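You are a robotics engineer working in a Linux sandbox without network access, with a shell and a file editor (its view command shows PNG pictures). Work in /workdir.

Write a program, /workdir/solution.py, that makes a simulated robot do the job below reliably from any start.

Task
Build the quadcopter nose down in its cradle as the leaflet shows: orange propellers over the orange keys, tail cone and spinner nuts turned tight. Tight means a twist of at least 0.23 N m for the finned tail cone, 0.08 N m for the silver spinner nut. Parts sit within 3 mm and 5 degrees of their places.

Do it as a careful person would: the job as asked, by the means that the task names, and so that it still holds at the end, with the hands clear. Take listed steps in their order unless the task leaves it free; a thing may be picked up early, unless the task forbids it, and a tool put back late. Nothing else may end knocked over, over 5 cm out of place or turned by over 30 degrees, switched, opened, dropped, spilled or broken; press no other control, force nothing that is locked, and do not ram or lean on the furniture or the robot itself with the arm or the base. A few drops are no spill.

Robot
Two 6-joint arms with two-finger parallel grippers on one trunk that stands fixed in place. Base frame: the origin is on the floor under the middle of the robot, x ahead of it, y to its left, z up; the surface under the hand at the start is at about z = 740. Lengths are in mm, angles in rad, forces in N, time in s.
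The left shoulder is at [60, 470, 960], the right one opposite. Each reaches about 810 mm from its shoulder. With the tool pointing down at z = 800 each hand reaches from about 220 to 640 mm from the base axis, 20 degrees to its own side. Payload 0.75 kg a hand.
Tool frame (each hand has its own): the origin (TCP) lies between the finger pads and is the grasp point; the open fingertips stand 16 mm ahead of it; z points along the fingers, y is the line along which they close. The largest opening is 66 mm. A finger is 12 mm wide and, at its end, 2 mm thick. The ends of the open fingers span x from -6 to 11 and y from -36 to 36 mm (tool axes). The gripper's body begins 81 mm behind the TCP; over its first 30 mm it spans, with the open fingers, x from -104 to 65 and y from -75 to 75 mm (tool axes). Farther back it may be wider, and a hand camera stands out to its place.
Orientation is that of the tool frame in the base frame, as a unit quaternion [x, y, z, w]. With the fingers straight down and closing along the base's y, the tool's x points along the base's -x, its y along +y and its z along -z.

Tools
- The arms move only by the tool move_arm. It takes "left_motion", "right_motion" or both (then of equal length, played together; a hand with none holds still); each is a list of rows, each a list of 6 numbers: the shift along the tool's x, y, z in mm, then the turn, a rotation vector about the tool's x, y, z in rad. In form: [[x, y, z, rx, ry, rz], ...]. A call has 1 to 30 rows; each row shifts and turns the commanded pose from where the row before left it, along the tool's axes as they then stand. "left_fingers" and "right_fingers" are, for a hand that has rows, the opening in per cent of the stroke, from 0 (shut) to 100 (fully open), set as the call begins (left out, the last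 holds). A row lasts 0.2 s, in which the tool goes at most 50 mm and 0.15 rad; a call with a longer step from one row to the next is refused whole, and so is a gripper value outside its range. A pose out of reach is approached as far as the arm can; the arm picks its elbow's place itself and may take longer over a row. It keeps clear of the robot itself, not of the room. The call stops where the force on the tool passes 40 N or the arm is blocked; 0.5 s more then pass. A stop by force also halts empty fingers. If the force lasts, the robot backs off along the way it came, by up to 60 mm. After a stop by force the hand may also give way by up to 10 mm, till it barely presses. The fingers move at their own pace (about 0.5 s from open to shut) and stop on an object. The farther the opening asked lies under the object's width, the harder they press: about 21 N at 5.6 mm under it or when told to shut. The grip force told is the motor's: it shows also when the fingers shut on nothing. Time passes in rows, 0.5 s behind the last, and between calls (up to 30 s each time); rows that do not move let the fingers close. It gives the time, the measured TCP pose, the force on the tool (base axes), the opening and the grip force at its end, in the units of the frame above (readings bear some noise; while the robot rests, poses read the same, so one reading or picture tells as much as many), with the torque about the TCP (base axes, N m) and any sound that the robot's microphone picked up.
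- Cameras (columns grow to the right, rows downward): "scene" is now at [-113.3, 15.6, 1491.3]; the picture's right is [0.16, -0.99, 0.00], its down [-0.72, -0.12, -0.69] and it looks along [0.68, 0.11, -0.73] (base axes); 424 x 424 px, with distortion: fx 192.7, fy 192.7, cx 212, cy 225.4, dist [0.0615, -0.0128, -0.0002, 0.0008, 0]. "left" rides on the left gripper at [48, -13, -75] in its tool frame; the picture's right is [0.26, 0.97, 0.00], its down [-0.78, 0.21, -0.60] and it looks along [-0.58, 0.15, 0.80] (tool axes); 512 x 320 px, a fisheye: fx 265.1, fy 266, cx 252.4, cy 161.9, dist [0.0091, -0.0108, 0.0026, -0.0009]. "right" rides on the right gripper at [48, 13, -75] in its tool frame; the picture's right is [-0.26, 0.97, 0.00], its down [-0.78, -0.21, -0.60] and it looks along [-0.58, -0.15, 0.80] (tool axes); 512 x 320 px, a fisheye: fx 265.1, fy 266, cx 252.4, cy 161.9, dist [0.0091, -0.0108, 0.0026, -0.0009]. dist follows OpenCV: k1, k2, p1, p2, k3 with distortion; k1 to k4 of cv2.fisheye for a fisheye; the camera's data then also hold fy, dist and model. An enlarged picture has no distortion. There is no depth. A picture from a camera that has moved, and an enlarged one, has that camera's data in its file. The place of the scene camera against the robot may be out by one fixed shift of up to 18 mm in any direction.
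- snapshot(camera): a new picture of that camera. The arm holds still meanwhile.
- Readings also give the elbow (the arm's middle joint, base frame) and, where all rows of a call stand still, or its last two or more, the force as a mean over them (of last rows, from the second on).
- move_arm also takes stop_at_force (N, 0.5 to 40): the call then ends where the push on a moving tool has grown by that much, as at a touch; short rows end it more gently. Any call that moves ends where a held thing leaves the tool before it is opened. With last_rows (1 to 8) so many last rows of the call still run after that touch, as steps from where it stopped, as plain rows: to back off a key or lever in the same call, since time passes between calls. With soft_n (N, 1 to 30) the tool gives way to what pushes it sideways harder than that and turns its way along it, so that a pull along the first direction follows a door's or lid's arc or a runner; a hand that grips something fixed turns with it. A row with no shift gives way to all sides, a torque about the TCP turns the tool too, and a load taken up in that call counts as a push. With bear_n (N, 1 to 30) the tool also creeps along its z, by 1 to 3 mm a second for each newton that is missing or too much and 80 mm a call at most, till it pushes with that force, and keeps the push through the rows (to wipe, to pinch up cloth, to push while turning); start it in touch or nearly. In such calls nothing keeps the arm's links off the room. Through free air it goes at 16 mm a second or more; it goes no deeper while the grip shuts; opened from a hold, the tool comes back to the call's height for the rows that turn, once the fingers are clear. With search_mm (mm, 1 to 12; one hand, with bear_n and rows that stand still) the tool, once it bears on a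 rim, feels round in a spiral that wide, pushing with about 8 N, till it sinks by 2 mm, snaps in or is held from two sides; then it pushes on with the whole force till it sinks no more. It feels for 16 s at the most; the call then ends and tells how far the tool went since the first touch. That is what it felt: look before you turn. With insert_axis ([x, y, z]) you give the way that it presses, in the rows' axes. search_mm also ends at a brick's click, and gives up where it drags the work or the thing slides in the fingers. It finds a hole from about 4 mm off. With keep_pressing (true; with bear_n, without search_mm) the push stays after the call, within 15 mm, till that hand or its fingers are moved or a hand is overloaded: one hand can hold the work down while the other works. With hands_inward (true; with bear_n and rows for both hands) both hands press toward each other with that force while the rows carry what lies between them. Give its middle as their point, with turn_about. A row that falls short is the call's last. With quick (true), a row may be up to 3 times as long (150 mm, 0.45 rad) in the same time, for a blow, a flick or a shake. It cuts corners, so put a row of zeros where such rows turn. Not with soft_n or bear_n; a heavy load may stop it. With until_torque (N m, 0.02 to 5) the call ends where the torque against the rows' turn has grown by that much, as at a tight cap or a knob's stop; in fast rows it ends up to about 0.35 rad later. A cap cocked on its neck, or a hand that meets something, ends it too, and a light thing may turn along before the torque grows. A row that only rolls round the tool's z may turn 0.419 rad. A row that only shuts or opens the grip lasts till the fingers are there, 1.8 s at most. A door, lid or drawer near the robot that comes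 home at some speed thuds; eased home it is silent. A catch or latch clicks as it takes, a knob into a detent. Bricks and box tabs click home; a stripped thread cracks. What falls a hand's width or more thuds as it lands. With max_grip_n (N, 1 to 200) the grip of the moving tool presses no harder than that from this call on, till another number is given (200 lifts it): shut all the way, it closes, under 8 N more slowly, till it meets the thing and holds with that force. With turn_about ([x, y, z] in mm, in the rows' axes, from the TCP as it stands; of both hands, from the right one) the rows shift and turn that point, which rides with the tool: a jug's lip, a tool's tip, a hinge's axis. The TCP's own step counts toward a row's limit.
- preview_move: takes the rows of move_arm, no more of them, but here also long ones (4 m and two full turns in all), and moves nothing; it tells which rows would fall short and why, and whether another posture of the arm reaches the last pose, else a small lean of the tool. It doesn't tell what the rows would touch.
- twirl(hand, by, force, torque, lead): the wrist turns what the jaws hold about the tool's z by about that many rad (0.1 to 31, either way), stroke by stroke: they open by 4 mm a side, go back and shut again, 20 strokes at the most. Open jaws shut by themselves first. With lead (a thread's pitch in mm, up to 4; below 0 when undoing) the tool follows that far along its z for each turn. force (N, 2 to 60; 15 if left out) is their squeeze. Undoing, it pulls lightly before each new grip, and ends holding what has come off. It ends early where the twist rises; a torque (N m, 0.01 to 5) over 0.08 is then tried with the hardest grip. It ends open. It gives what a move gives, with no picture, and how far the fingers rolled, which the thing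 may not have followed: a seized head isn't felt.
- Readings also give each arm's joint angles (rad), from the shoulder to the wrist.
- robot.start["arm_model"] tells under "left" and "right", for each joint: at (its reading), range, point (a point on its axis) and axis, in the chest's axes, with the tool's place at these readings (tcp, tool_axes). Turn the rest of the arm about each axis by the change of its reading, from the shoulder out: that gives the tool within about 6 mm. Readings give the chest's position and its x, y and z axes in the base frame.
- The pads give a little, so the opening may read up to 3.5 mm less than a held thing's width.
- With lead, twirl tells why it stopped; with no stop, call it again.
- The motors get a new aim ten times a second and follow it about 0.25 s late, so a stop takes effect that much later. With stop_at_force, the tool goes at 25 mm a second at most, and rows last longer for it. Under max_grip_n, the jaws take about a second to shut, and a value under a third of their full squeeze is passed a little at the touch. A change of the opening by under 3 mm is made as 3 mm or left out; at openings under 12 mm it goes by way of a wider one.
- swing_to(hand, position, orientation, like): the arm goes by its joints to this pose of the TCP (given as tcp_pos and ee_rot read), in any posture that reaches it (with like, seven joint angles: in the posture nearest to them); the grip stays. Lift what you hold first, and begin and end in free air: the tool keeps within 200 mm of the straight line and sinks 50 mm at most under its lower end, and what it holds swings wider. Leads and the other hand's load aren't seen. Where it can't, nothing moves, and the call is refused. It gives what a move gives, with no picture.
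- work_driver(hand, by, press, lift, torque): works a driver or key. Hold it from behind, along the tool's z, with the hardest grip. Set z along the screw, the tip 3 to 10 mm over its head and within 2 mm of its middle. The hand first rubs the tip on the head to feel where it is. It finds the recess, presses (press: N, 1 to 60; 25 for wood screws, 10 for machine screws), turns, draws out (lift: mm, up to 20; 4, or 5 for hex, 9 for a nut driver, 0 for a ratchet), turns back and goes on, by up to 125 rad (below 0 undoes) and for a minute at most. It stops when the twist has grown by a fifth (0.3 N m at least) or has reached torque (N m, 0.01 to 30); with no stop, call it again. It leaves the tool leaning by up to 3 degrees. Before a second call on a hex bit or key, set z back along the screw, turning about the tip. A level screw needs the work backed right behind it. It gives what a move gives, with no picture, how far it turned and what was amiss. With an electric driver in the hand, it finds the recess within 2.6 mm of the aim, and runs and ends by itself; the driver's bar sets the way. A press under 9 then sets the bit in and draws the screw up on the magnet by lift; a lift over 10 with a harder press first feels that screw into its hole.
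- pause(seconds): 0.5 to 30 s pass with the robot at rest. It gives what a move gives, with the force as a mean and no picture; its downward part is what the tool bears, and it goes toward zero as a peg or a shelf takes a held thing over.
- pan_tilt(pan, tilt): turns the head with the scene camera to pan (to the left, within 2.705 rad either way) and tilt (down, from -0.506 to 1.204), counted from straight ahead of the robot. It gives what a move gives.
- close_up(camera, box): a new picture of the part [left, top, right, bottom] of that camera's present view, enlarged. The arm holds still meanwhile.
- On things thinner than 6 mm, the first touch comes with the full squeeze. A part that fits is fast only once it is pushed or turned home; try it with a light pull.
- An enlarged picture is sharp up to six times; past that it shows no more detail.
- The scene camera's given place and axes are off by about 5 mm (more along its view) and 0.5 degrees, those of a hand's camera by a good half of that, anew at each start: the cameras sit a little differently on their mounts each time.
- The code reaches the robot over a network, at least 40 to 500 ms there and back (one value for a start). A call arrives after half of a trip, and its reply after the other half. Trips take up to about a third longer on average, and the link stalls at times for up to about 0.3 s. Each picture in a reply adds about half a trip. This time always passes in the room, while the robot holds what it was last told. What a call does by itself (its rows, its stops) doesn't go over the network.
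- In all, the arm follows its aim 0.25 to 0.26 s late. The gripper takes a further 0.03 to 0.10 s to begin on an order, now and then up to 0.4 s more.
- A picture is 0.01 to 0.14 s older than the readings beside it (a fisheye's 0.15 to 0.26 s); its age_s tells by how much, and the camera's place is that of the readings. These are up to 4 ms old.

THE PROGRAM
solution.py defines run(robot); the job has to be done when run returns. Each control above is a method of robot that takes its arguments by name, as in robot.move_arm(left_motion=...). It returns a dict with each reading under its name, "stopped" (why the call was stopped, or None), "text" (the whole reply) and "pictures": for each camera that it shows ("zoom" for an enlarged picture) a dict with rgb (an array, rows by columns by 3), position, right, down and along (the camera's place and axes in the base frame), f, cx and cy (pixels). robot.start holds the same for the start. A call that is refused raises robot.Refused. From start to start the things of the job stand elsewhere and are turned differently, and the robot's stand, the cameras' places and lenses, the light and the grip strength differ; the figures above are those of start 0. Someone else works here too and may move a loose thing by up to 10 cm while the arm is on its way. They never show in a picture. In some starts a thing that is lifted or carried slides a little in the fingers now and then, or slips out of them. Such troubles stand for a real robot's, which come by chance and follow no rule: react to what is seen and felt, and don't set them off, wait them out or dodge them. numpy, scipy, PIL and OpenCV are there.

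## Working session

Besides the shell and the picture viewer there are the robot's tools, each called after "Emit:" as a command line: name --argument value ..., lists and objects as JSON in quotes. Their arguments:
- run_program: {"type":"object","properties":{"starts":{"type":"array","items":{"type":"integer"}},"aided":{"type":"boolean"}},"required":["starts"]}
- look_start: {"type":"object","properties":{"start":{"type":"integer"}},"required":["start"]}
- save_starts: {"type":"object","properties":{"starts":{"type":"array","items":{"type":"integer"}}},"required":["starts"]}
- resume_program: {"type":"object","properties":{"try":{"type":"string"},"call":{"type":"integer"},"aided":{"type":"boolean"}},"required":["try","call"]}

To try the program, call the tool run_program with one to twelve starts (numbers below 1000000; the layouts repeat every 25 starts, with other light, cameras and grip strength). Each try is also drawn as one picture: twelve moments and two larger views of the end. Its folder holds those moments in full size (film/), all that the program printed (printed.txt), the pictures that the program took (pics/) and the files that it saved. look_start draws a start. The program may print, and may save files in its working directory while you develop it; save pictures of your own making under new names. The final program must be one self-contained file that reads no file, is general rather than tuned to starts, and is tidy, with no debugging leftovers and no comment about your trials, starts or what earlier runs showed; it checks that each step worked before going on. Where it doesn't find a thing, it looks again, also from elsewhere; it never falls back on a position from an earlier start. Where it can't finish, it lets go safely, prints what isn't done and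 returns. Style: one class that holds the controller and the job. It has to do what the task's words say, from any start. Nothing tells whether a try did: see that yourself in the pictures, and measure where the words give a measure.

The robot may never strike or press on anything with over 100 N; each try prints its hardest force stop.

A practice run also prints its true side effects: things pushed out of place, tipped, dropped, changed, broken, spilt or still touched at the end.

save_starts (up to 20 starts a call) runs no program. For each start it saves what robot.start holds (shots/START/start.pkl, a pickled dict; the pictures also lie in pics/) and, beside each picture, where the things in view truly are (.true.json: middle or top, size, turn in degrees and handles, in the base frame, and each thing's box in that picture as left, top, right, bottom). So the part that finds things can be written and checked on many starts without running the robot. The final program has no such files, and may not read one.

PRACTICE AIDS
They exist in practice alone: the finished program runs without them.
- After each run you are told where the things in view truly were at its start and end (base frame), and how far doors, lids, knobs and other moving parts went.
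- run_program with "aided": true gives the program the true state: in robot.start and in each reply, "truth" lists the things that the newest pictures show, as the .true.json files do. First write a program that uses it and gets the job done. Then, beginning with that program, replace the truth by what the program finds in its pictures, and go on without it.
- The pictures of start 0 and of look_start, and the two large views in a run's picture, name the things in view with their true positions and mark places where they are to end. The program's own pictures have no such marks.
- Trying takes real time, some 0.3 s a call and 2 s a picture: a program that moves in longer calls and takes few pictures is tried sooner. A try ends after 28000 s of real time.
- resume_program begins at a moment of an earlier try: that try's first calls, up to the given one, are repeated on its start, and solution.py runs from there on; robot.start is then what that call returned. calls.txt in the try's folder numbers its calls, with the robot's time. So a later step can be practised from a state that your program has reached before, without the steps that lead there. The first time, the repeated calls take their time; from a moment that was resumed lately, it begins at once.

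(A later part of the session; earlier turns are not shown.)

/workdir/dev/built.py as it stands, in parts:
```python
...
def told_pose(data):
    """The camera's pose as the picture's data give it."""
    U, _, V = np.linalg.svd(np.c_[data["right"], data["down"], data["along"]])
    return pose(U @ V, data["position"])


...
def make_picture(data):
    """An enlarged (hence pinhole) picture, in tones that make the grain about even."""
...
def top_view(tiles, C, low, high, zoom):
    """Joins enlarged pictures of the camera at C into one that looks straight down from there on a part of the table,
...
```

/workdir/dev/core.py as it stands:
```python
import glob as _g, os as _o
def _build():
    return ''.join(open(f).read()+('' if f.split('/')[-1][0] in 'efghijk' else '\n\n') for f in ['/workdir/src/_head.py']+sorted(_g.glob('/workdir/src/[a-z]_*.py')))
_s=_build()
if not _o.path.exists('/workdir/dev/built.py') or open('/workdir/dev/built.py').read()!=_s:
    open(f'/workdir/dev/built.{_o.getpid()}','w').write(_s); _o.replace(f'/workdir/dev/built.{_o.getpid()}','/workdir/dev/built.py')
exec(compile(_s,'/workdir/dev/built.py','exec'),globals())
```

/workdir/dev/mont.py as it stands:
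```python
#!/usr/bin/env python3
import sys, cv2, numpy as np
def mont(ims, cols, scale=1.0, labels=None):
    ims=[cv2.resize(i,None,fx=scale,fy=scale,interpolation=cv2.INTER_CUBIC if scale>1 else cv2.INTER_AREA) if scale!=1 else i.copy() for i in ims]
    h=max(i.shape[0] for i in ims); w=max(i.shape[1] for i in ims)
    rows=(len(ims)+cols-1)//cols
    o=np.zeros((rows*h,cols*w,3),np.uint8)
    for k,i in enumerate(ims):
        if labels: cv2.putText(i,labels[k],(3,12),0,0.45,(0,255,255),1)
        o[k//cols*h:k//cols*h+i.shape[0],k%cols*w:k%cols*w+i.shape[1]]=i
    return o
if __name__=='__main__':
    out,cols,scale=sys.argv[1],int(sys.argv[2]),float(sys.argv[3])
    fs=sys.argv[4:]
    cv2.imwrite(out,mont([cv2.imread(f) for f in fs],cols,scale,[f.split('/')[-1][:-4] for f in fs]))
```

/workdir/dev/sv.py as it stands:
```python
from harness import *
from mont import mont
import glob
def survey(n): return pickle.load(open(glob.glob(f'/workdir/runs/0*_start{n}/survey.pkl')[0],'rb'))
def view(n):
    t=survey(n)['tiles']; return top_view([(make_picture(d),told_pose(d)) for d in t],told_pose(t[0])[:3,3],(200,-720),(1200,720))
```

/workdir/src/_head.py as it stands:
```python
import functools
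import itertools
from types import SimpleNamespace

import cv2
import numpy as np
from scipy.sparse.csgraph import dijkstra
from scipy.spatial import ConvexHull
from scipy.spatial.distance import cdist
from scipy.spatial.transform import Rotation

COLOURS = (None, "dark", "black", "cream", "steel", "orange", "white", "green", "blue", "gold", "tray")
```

View /workdir/runs/038_start17/film.png

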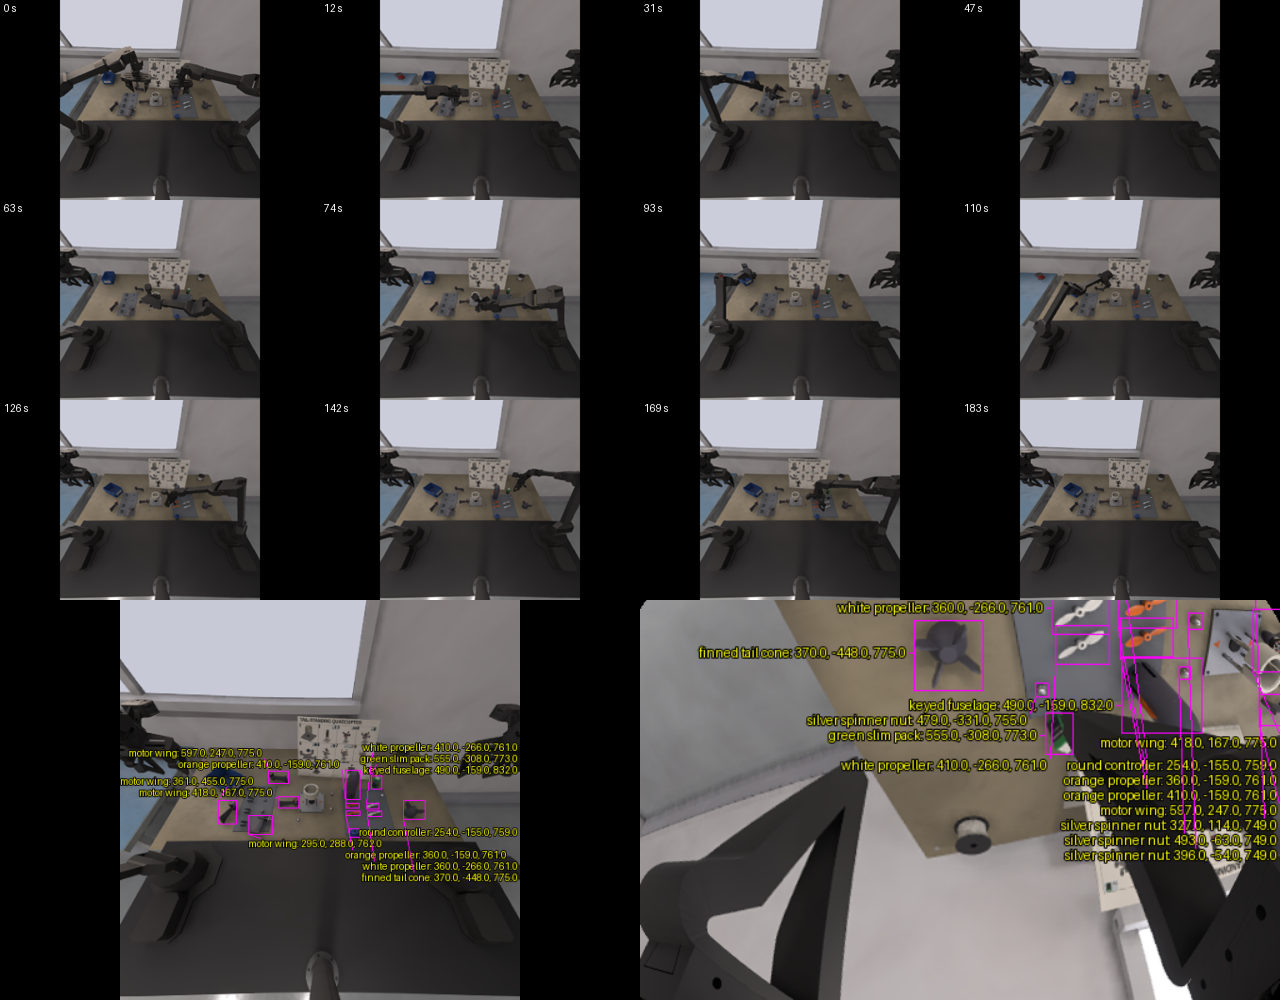

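```bash
cd /workdir/dev; export OPENBLAS_NUM_THREADS=1; cat > t19.py <<'E'
from sv import *
A=[];B=[]
for n in (1,3,5,7):
    t=survey(n)['tiles']; C=told_pose(t[0])
    p=top_view([make_picture(d) for d in t],C,(650,-900),(1100,900),1)
    im=(255*(p.rgb[...,::-1].clip(0,255)/255.)**.7).astype(np.uint8)
    A.append(im[:,100:550]); B.append(im[:,1350:]); print(n,C[:3,3])
cv2.imwrite('/workdir/v/a.png',np.vstack([np.hstack(A),np.hstack(B)]))
E
python t19.py; sed -i 's/return top_view(.*/return top_view([make_picture(d) for d in t],told_pose(t[0]),(200,-800),(1200,800),1)/' sv.py
```

```text
1 [-119.7  -18.2 1483.4]
3 [-107.8   -1.3 1498.1]
5 [-122.2  -14.1 1479.7]
7 [-121.5  -17.9 1481.3]
```

View /workdir/v/a.png

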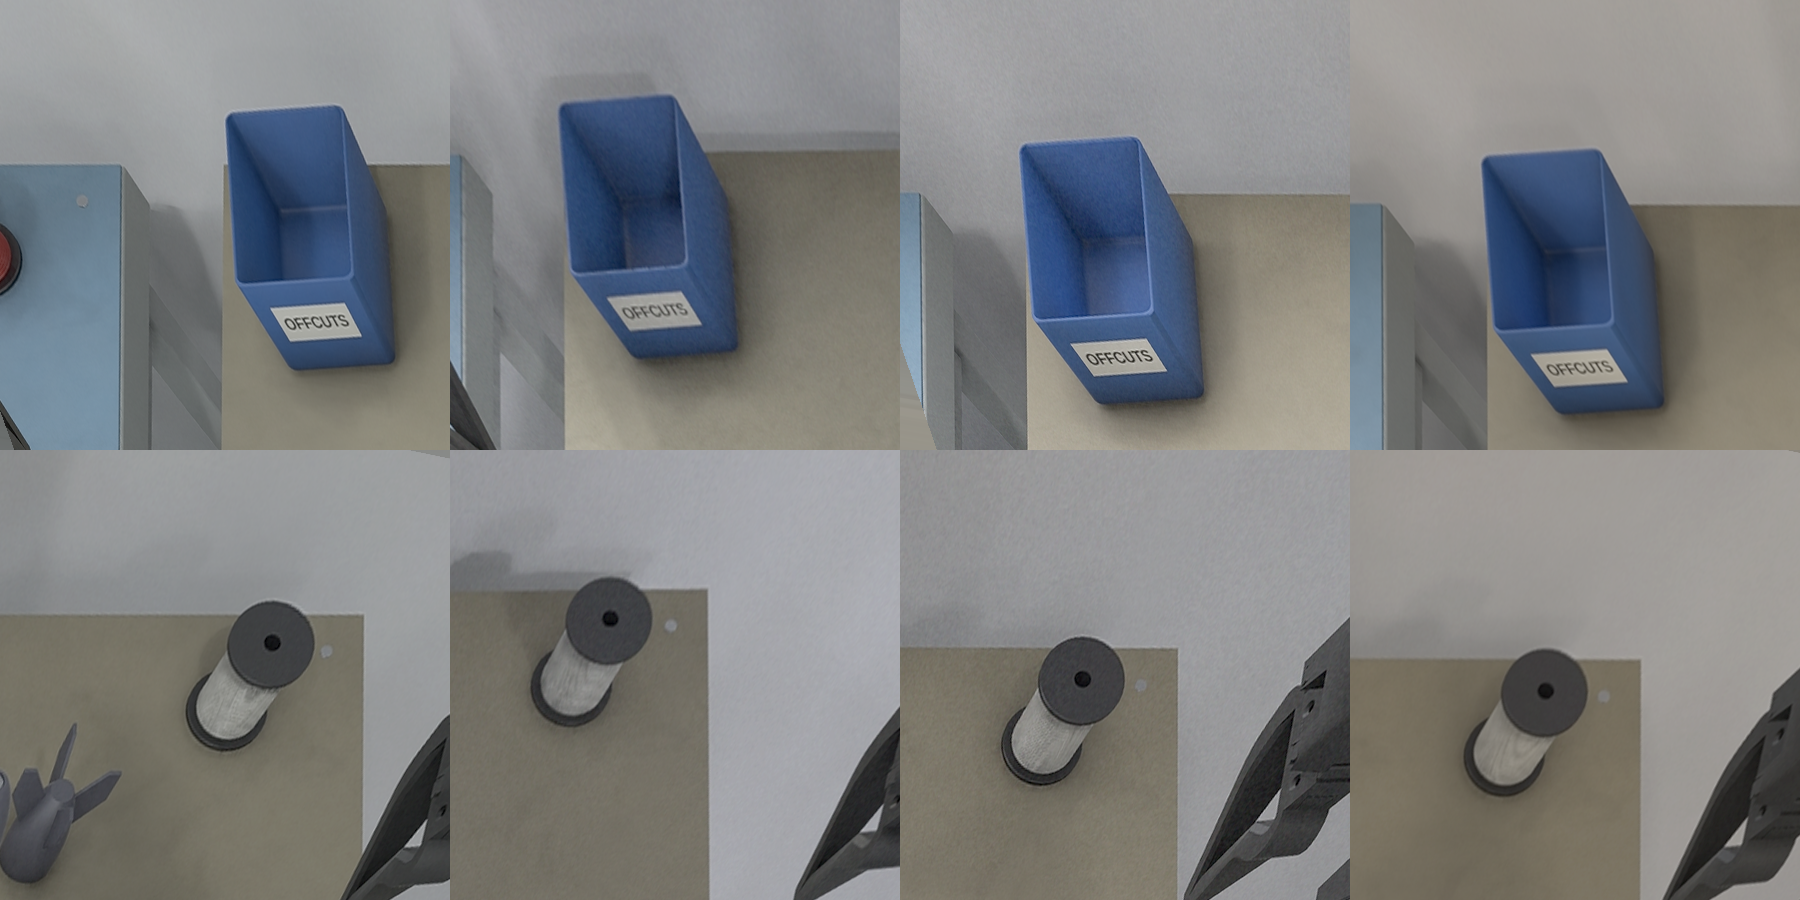

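```bash
cd /workdir; ls; wc src/* dev/harness.py dev/core.py
```

```text
dev
pics
runs
shots
solution.py
src
start0
v
    12     43    369 src/_head.py
   170    942   5957 src/a_geometry.py
   190   1146   9826 src/b_shapes.py
   169   1306  11119 src/c_parts.py
    94    856   6338 src/c_zkinds.py
   306   2175  16663 src/d_vision.py
   142    707   6513 src/e_estimate.py
   157   1048   9117 src/f_see.py
   228   1437  13305 src/f_zfind.py
   190   1327  10737 src/g_move.py
   118    889   8171 src/h_plan.py
   147    820   7764 src/i_handle.py
    86    550   4808 src/j_build.py
    32    269   2466 src/k_screw.py
   102    398   6203 dev/harness.py
     7     30    504 dev/core.py
  2150  13943 119860 total
```

```bash
cd /workdir; cat src/_head.py src/a_geometry.py src/b_shapes.py
```

```text
import functools
import itertools
from types import SimpleNamespace

import cv2
import numpy as np
from scipy.sparse.csgraph import dijkstra
from scipy.spatial import ConvexHull
from scipy.spatial.distance import cdist
from scipy.spatial.transform import Rotation

COLOURS = (None, "dark", "black", "cream", "steel", "orange", "white", "green", "blue", "gold", "tray")
# ---------------------------------------------------------------- poses

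X, Y, Z = np.eye(3)


def about(axis, angle):
    """The rotation matrix, or matrices, about the axis numbered 0, 1 or 2."""
    R = np.zeros(np.shape(angle) + (3, 3))
    i, j = (axis + 1) % 3, (axis + 2) % 3
    R[..., axis, axis] = 1
    R[..., i, i] = R[..., j, j] = np.cos(angle)
    R[..., j, i] = np.sin(angle)
    R[..., i, j] = -R[..., j, i]
    return R


rx, ry, rz = (functools.partial(about, axis) for axis in range(3))


def pose(R=np.eye(3), p=(0, 0, 0)):
    T = np.zeros(np.broadcast_shapes(np.shape(R)[:-2], np.shape(p)[:-1]) + (4, 4))
    T[..., :3, :3], T[..., :3, 3], T[..., 3, 3] = R, p, 1
    return T


def shift(x, y, z):
    return pose(p=(x, y, z))


def inv(T):
    R = T[..., :3, :3].swapaxes(-1, -2)
    return pose(R, -(R @ T[..., :3, 3:])[..., 0])


def apply(T, points):
    points = np.asarray(points, float)
    return points @ T[..., :3, :3].swapaxes(-1, -2) + (T[..., :3, 3] if points.ndim == 1 else T[..., None, :3, 3])


def unit(v):
    v = np.asarray(v, float)
    return v / np.maximum(np.linalg.norm(v, axis=-1, keepdims=True), 1e-12)


def wrap(a, period=2 * np.pi):
    return (a + period / 2) % period - period / 2


def skew(v):
    return np.array([[0, -v[2], v[1]], [v[2], 0, -v[0]], [-v[1], v[0], 0]])


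def rexp(v):
    return cv2.Rodrigues(np.array(v, float))[0]


def rlog(R):
    v = np.array([R[2, 1] - R[1, 2], R[0, 2] - R[2, 0], R[1, 0] - R[0, 1]]) / 2
    s, c = np.sqrt(v @ v), (np.trace(R) - 1) / 2
    if c < -0.99:
        return Rotation.from_matrix(R).as_rotvec()
    return v * (np.arctan2(s, c) / s) if s > 1e-9 else v


def step(v):
    """The pose of a shift v[:3] and a rotation vector v[3:]."""
    return pose(rexp(v[3:]), v[:3])


def gap(A, B):
    """The step that leads from pose A to pose B, in A's axes."""
    D = inv(A) @ B
    return np.r_[D[:3, 3], rlog(D[:3, :3])]


def stride(v):
    """The length of a step in mm, or what its turn counts for in a row."""
    return max(np.linalg.norm(v[:3]), 330 * np.linalg.norm(v[3:]))


def adjoint(T):
    """Takes a small step in T's axes to the same step in the axes that T is given in."""
    R = T[:3, :3]
    A = np.zeros((6, 6))
    A[:3, :3] = A[3:, 3:] = R
    A[:3, 3:] = skew(T[:3, 3]) @ R
    return A


def aim(p, z, x_hint):
    """The pose at p with its z along z and its x as near to x_hint as may be."""
    z = unit(z)
    x = unit(np.asarray(x_hint, float) - z * np.dot(x_hint, z))
    return pose(np.c_[x, skew(z) @ x, z], p)


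def eased(rows):
    """The shares of a way of so many full rows that are done after each row, with a gentle start and end."""
    k = np.arange(int(rows + 2.5))
    speeds = np.minimum(np.minimum(k + 0.7, k[::-1] + 0.5), 2)
    return np.cumsum(speeds) / speeds.sum()


def spread(mm, degrees):
    """The covariance of a pose from its standard deviations (one or three of each)."""
    return np.diag(np.r_[np.broadcast_to(mm, 3), np.radians(np.broadcast_to(degrees, 3))] ** 2)


# ---------------------------------------------------------------- the arms

HANDS = ("left", "right")
SIDE = {"left": -1, "right": 1}
OTHER = {"left": "right", "right": "left"}
UPPER_ARM, FOREARM, WRIST_TO_TCP = np.array([60.0, 0, 300]), 300.0, 199.75
LOWEST = np.array([-1.3, -1.2, 0.32, -2.9, 0.2, -2.93])     # joint limits, with the wrist always bent one way
HIGHEST = np.array([2.0, 1.19, 2.95, 2.9, 2.1, 2.93])
STROKE = 66.0


def shoulder(hand):
    return np.array([60.0, -470.0 * SIDE[hand], 960.0])


def chain(hand, q):
    """The tool's pose, and a point on each joint's axis with its direction, for joint angles (..., 6)."""
    q, s = np.moveaxis(np.asarray(q, float), -1, 0), SIDE[hand]
    R1 = rz(s * q[0])
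    R3 = R1 @ ry(q[1] + q[2] - np.pi / 2)
    R4 = R3 @ rx(s * q[3])
    R6 = R4 @ ry(q[4]) @ rx(s * q[5])
    elbow = shoulder(hand) + R1 @ ry(q[1]) @ UPPER_ARM
    wrist = elbow + R3[..., 0] * FOREARM
    base = shoulder(hand) + 0 * elbow
    return (pose(R6 @ ry(np.pi / 2), wrist + R6[..., 0] * WRIST_TO_TCP),
            np.stack([base, base, elbow, wrist, wrist, wrist], -2),
            np.stack([s * R1[..., 2], R1[..., 1], R1[..., 1], s * R3[..., 0], R4[..., 1], s * R6[..., 0]], -2))


def forward(hand, q):
    return chain(hand, q)[0]


def jacobian(hand, q, point):
    """How a point that rides with the tool shifts, and how the tool turns, with each joint (base axes)."""
    _, points, axes = chain(hand, q)
    return np.r_[np.cross(axes, point - points).T, axes.T]


def inverse(hand, T):
    """The joint angles for tool poses (..., 4, 4). Out of reach, the elbow's angle is below its limit."""
    s, upper = SIDE[hand], np.linalg.norm(UPPER_ARM)
    w = T[..., :3, 3] - T[..., :3, 2] * WRIST_TO_TCP - shoulder(hand)
    d = np.linalg.norm(w, axis=-1)
    pan, rise = np.arctan2(w[..., 1], w[..., 0]), np.arcsin(w[..., 2] / d)
    lean = np.arctan2(UPPER_ARM[2], UPPER_ARM[0]) - rise \
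        - np.arccos(np.clip((upper ** 2 + d ** 2 - FOREARM ** 2) / (2 * upper * d), -1, 1))
    dip = np.arccos(np.clip((FOREARM ** 2 + d ** 2 - upper ** 2) / (2 * FOREARM * d), -1, 1)) - rise
    M = (rz(pan) @ ry(dip)).swapaxes(-1, -2) @ T[..., :3, :3] @ ry(-np.pi / 2)
    return np.stack([s * pan, lean, dip + np.pi / 2 - lean, s * np.arctan2(M[..., 1, 0], -M[..., 2, 0]),
                     np.arccos(np.clip(M[..., 0, 0], -1, 1)), s * np.arctan2(M[..., 0, 1], M[..., 0, 2])], -1)


def weight_torques(hand, q):
    """The torque of the arm's own weight on each joint, in N m."""
    T, points, axes = chain(hand, q)
    base, elbow, wrist = points[..., 1, :], points[..., 2, :], points[..., 3, :]
    masses = ((0.8, 0.35 * base + 0.65 * elbow, 1), (0.75, 0.45 * elbow + 0.55 * wrist, 2),
              (0.85, apply(T, (-8, 0, -123)), 5))
    return sum((np.cross(p[..., None, :] - points, -Z) * axes).sum(-1) * kg * 9.81e-3 * (np.arange(6) <= last)
               for kg, p, last in masses)
# ---------------------------------------------------------------- shapes, made of convex solids and drawn lines

def box(x, y, z):
    """The corners of a box; each side is (from, to), or a half width."""
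    sides = [(-s, s) if np.isscalar(s) else s for s in (x, y, z)]
    return np.array(list(itertools.product(*sides)), float)


def circle(r, z, n=32, phase=0.0):
    a = phase + np.arange(n) * 2 * np.pi / n
    return np.c_[r * np.cos(a), r * np.sin(a), np.full(n, float(z))]


def lathe(profile, n=32, at=(0, 0, 0)):
    return np.vstack([circle(r, z, n) for r, z in profile]) + at


def turned(points, angle):
    return np.asarray(points, float) @ rz(angle).T


def mirrored(points, *axes):
    """The points with their mirror images in the axes of these numbers."""
    points = np.asarray(points, float)
    for axis in axes:
        points = np.vstack([points, points * (1 - 2 * np.eye(3)[axis])])
    return points


def solid(points, colour, crease=35, drawn=True):
    """The convex hull of the points. Edges that bend by over `crease` degrees show from any side."""
    return SimpleNamespace(points=np.asarray(points, float), colour=colour, crease=crease, drawn=drawn)


def outline(points, normal, colour=None, closed=True):
    """A line on a surface that faces `normal`. If closed, it runs anticlockwise round a patch of that colour."""
    return SimpleNamespace(points=np.asarray(points, float), normal=np.asarray(normal, float), colour=colour,
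                           closed=closed)


def patch(corner, side, other_side, colour):
    """The outline of a parallelogram that faces along side x other_side."""
    a, b = np.asarray(side, float), np.asarray(other_side, float)
    return outline(np.array([0 * a, a, a + b, b]) + corner, unit(np.cross(a, b)), colour)


def round_about(items, count):
    """Solids or lines, repeated evenly round the z axis."""
    return [SimpleNamespace(**{key: turned(value, 2 * np.pi * k / count) if key in ("points", "normal") else value
                               for key, value in vars(item).items()}) for k in range(count) for item in items]


def make_shape(solids, lines=(), pitch=1.0):
    """Samples the edges of the solids and the lines every `pitch` mm."""
    hulls, edges, count = [], [], 0
    for k, s in enumerate(solids):
        hull = ConvexHull(s.points)
        planes = hull.equations[np.unique(hull.equations.round(4) + 0.0, axis=0, return_index=True)[1]]
        middle = (s.points.min(0) + s.points.max(0)) / 2
        hulls.append(SimpleNamespace(normals=planes[:, :3], offsets=planes[:, 3], middle=middle, points=s.points,
                                     faces=hull.simplices, colour=s.colour, low=s.points.min(0), high=s.points.max(0),
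                                     radius=np.linalg.norm(s.points - middle, axis=1).max()))
        for f, c in itertools.product(range(len(hull.simplices) * s.drawn), range(3)):
            g = hull.neighbors[f, c]
            n1, n2 = hull.equations[f, :3], hull.equations[g, :3]
            if f < g and n1 @ n2 < 1 - 1e-6:
                i, j = hull.simplices[f, c - 1], hull.simplices[f, c - 2]
                edges.append((count + i, count + j, k, n1 @ n2 < np.cos(np.radians(s.crease)),
                              COLOURS.index(s.colour), *n1, *n2))
        count += len(s.points)
    for line in lines:
        n = len(line.points)
        for i in range(n if line.closed else n - 1):
            edges.append((count + i, count + (i + 1) % n, -1, True, COLOURS.index(line.colour),
                          *line.normal, *line.normal))
        count += n
    corners = np.vstack([s.points for s in (*solids, *lines)])
    edges = np.array(edges, float).reshape(-1, 11)
    ends = edges[:, :2].astype(int)
    length = np.linalg.norm(corners[ends[:, 1]] - corners[ends[:, 0]], axis=1)
    n = np.maximum(1, np.round(length / pitch)).astype(int)
    e = np.repeat(np.arange(len(n)), n)
    share = (np.arange(len(e)) - (np.cumsum(n) - n)[e] + 0.5) / n[e]
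    a, b = corners[ends[e, 0]], corners[ends[e, 1]]
    points = a + (b - a) * share[:, None]
    keep = np.ones(len(e), bool)
    for k, hull in enumerate(hulls):
        near = np.flatnonzero((np.linalg.norm(points - hull.middle, axis=1) < hull.radius + 0.1)
                              & (edges[e, 2] != k) & (edges[e, 2] >= 0))
        keep[near[(points[near] @ hull.normals.T + hull.offsets).max(1) < 0.02]] = False
    e = e[keep]
    middle = (corners.min(0) + corners.max(0)) / 2
    return SimpleNamespace(hulls=hulls, corners=corners, middle=middle,
                           radius=np.linalg.norm(corners - middle, axis=1).max(),
                           points=points[keep], tangents=unit(b - a)[keep], lengths=(length / n)[e],
                           ends=ends[e], share=share[keep], flat=edges[e, 2] < 0, sharp=edges[e, 3] > 0,
                           colours=edges[e, 4].astype(int), n1=edges[e, 5:8], n2=edges[e, 8:11])


def hidden(points, eye, shape, margin):
    """Which of the points the shape, grown by `margin`, hides from the eye (all in the shape's axes)."""
    out = np.zeros(len(points), bool)
    rays = eye - points
    length2 = (rays ** 2).sum(1)

    def passing(middle, radius):
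        t = np.clip(((middle - points) * rays).sum(1) / length2, 0, 1)
        return ((points + rays * t[:, None] - middle) ** 2).sum(1) < (radius + abs(margin)) ** 2

    if not passing(shape.middle, shape.radius).any():
        return out
    for hull in shape.hulls:
        i = np.flatnonzero(passing(hull.middle, hull.radius) & ~out)
        if len(i):
            a = points[i] @ hull.normals.T + hull.offsets - margin
            slope = rays[i] @ hull.normals.T
            t = -a / np.where(np.abs(slope) < 1e-9, 1e-9, slope)
            enter = np.where(slope <= -1e-9, t, 0).max(1).clip(0)
            out[i] = enter < np.where(slope > -1e-9, t, 1).min(1).clip(max=1)
    return out


def landmarks(shape):
    """About 150 points spread over the shape's edges."""
    if not hasattr(shape, "landmarks"):
        points = shape.points[np.unique(np.floor(shape.points * 9 / shape.radius) @ (1, 1e2, 1e4), return_index=True)[1]]
        shape.landmarks = points[np.random.default_rng(0).permutation(len(points))[:150]]
    return shape.landmarks


CELL = 12.0


def skin(shape):
    """Points all over the shape's solids, in clusters (clusters, members, 3) that begin with their middlemost."""
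    if not hasattr(shape, "skin"):
        pitch, points = 2.5 if shape.radius < 190 else 6.0, [hull.points for hull in shape.hulls]
        for corners in itertools.chain(*(hull.points[hull.faces] for hull in shape.hulls)):
            a, b, c = np.roll(corners, -np.linalg.norm(np.roll(corners, 1, 0) - np.roll(corners, 2, 0), axis=1).argmin(), 0)
            s, t = (np.linspace(0, 1, 2 + int(np.linalg.norm(v) / pitch * 1.5)) for v in (b - a, c - b))
            points.append((a + s[:, None, None] * (b - a + t[:, None] * (c - b))).reshape(-1, 3))
        points = np.vstack(points)
        points = points[np.unique(np.floor(points / pitch) @ (1, 1e3, 1e6), return_index=True)[1]]
        points = points[distances(shape, points, 0.1) > -0.5]
        cells = np.unique(np.floor(points / CELL) @ (1, 1e3, 1e6), return_inverse=True)[1]
        clusters = np.split(points[np.argsort(cells)], np.cumsum(np.bincount(cells))[:-1])
        shape.skin = np.array([np.vstack([c[np.linalg.norm(c - c.mean(0), axis=1).argmin()],
                                          c[np.linspace(0, len(c) - 1, 29).round().astype(int)]]) for c in clusters],
                              np.float32)
    return shape.skin


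def distances(shape, points, reach):
    """A lower bound of how far the points lie outside the shape (below 0: inside), up to `reach`."""
    out = np.full(len(points), float(reach))
    x, y, z = np.ascontiguousarray(points.T)
    for hull in shape.hulls:
        low, high = hull.low - reach, hull.high + reach
        i = np.flatnonzero((x > low[0]) & (x < high[0]) & (y > low[1]) & (y < high[1]) & (z > low[2]) & (z < high[2]))
        for part in np.array_split(i, 1 + len(i) // 4000) if len(i) else ():
            p = points[part]
            to_box = np.linalg.norm(np.maximum(hull.low - p, p - hull.high).clip(0), axis=1)
            d = (hull.normals @ p.T + hull.offsets[:, None]).max(0)
            out[part] = np.minimum(out[part], np.where(d > 0, np.maximum(d, to_box), d))
    return out


def gather(bodies):
    """The skins of all the (shape, pose)."""
    return np.concatenate([apply(T.astype(np.float32), skin(shape).reshape(-1, 3)).reshape(skin(shape).shape)
                           for shape, T in bodies]).astype(np.float32)


def room(shape, poses, obstacles, enough):
    """How far the shape stays from the obstacles' skins at each of the poses, up to `enough`."""
    out = np.full(len(poses), float(enough))
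    back, middles = inv(poses).astype(np.float32), apply(poses, shape.middle)
    reach = shape.radius + enough + CELL
    around = np.flatnonzero(((obstacles[:, 0] > middles.min(0, initial=1e4) - reach)
                             & (obstacles[:, 0] < middles.max(0, initial=-1e4) + reach)).all(1))
    for first in range(0, len(poses) if len(around) else 0, 128):
        i, c = np.nonzero(cdist(middles[first:first + 128], obstacles[around, 0]) < reach)
        i, c = i + first, around[c]
        d = distances(shape, np.einsum("nij,nj->ni", back[i, :3, :3], obstacles[c, 0]) + back[i, :3, 3], enough + CELL)
        np.minimum.at(out, i, d)
        near = (d < out[i] + 0.75 * CELL) & (out[i] > 0)
        i, c = i[near], c[near]
        points = obstacles[c] @ back[i, :3, :3].swapaxes(1, 2) + back[i, None, :3, 3]
        np.minimum.at(out, i, distances(shape, points.reshape(-1, 3), enough).reshape(points.shape[:2]).min(1))
    return out
```

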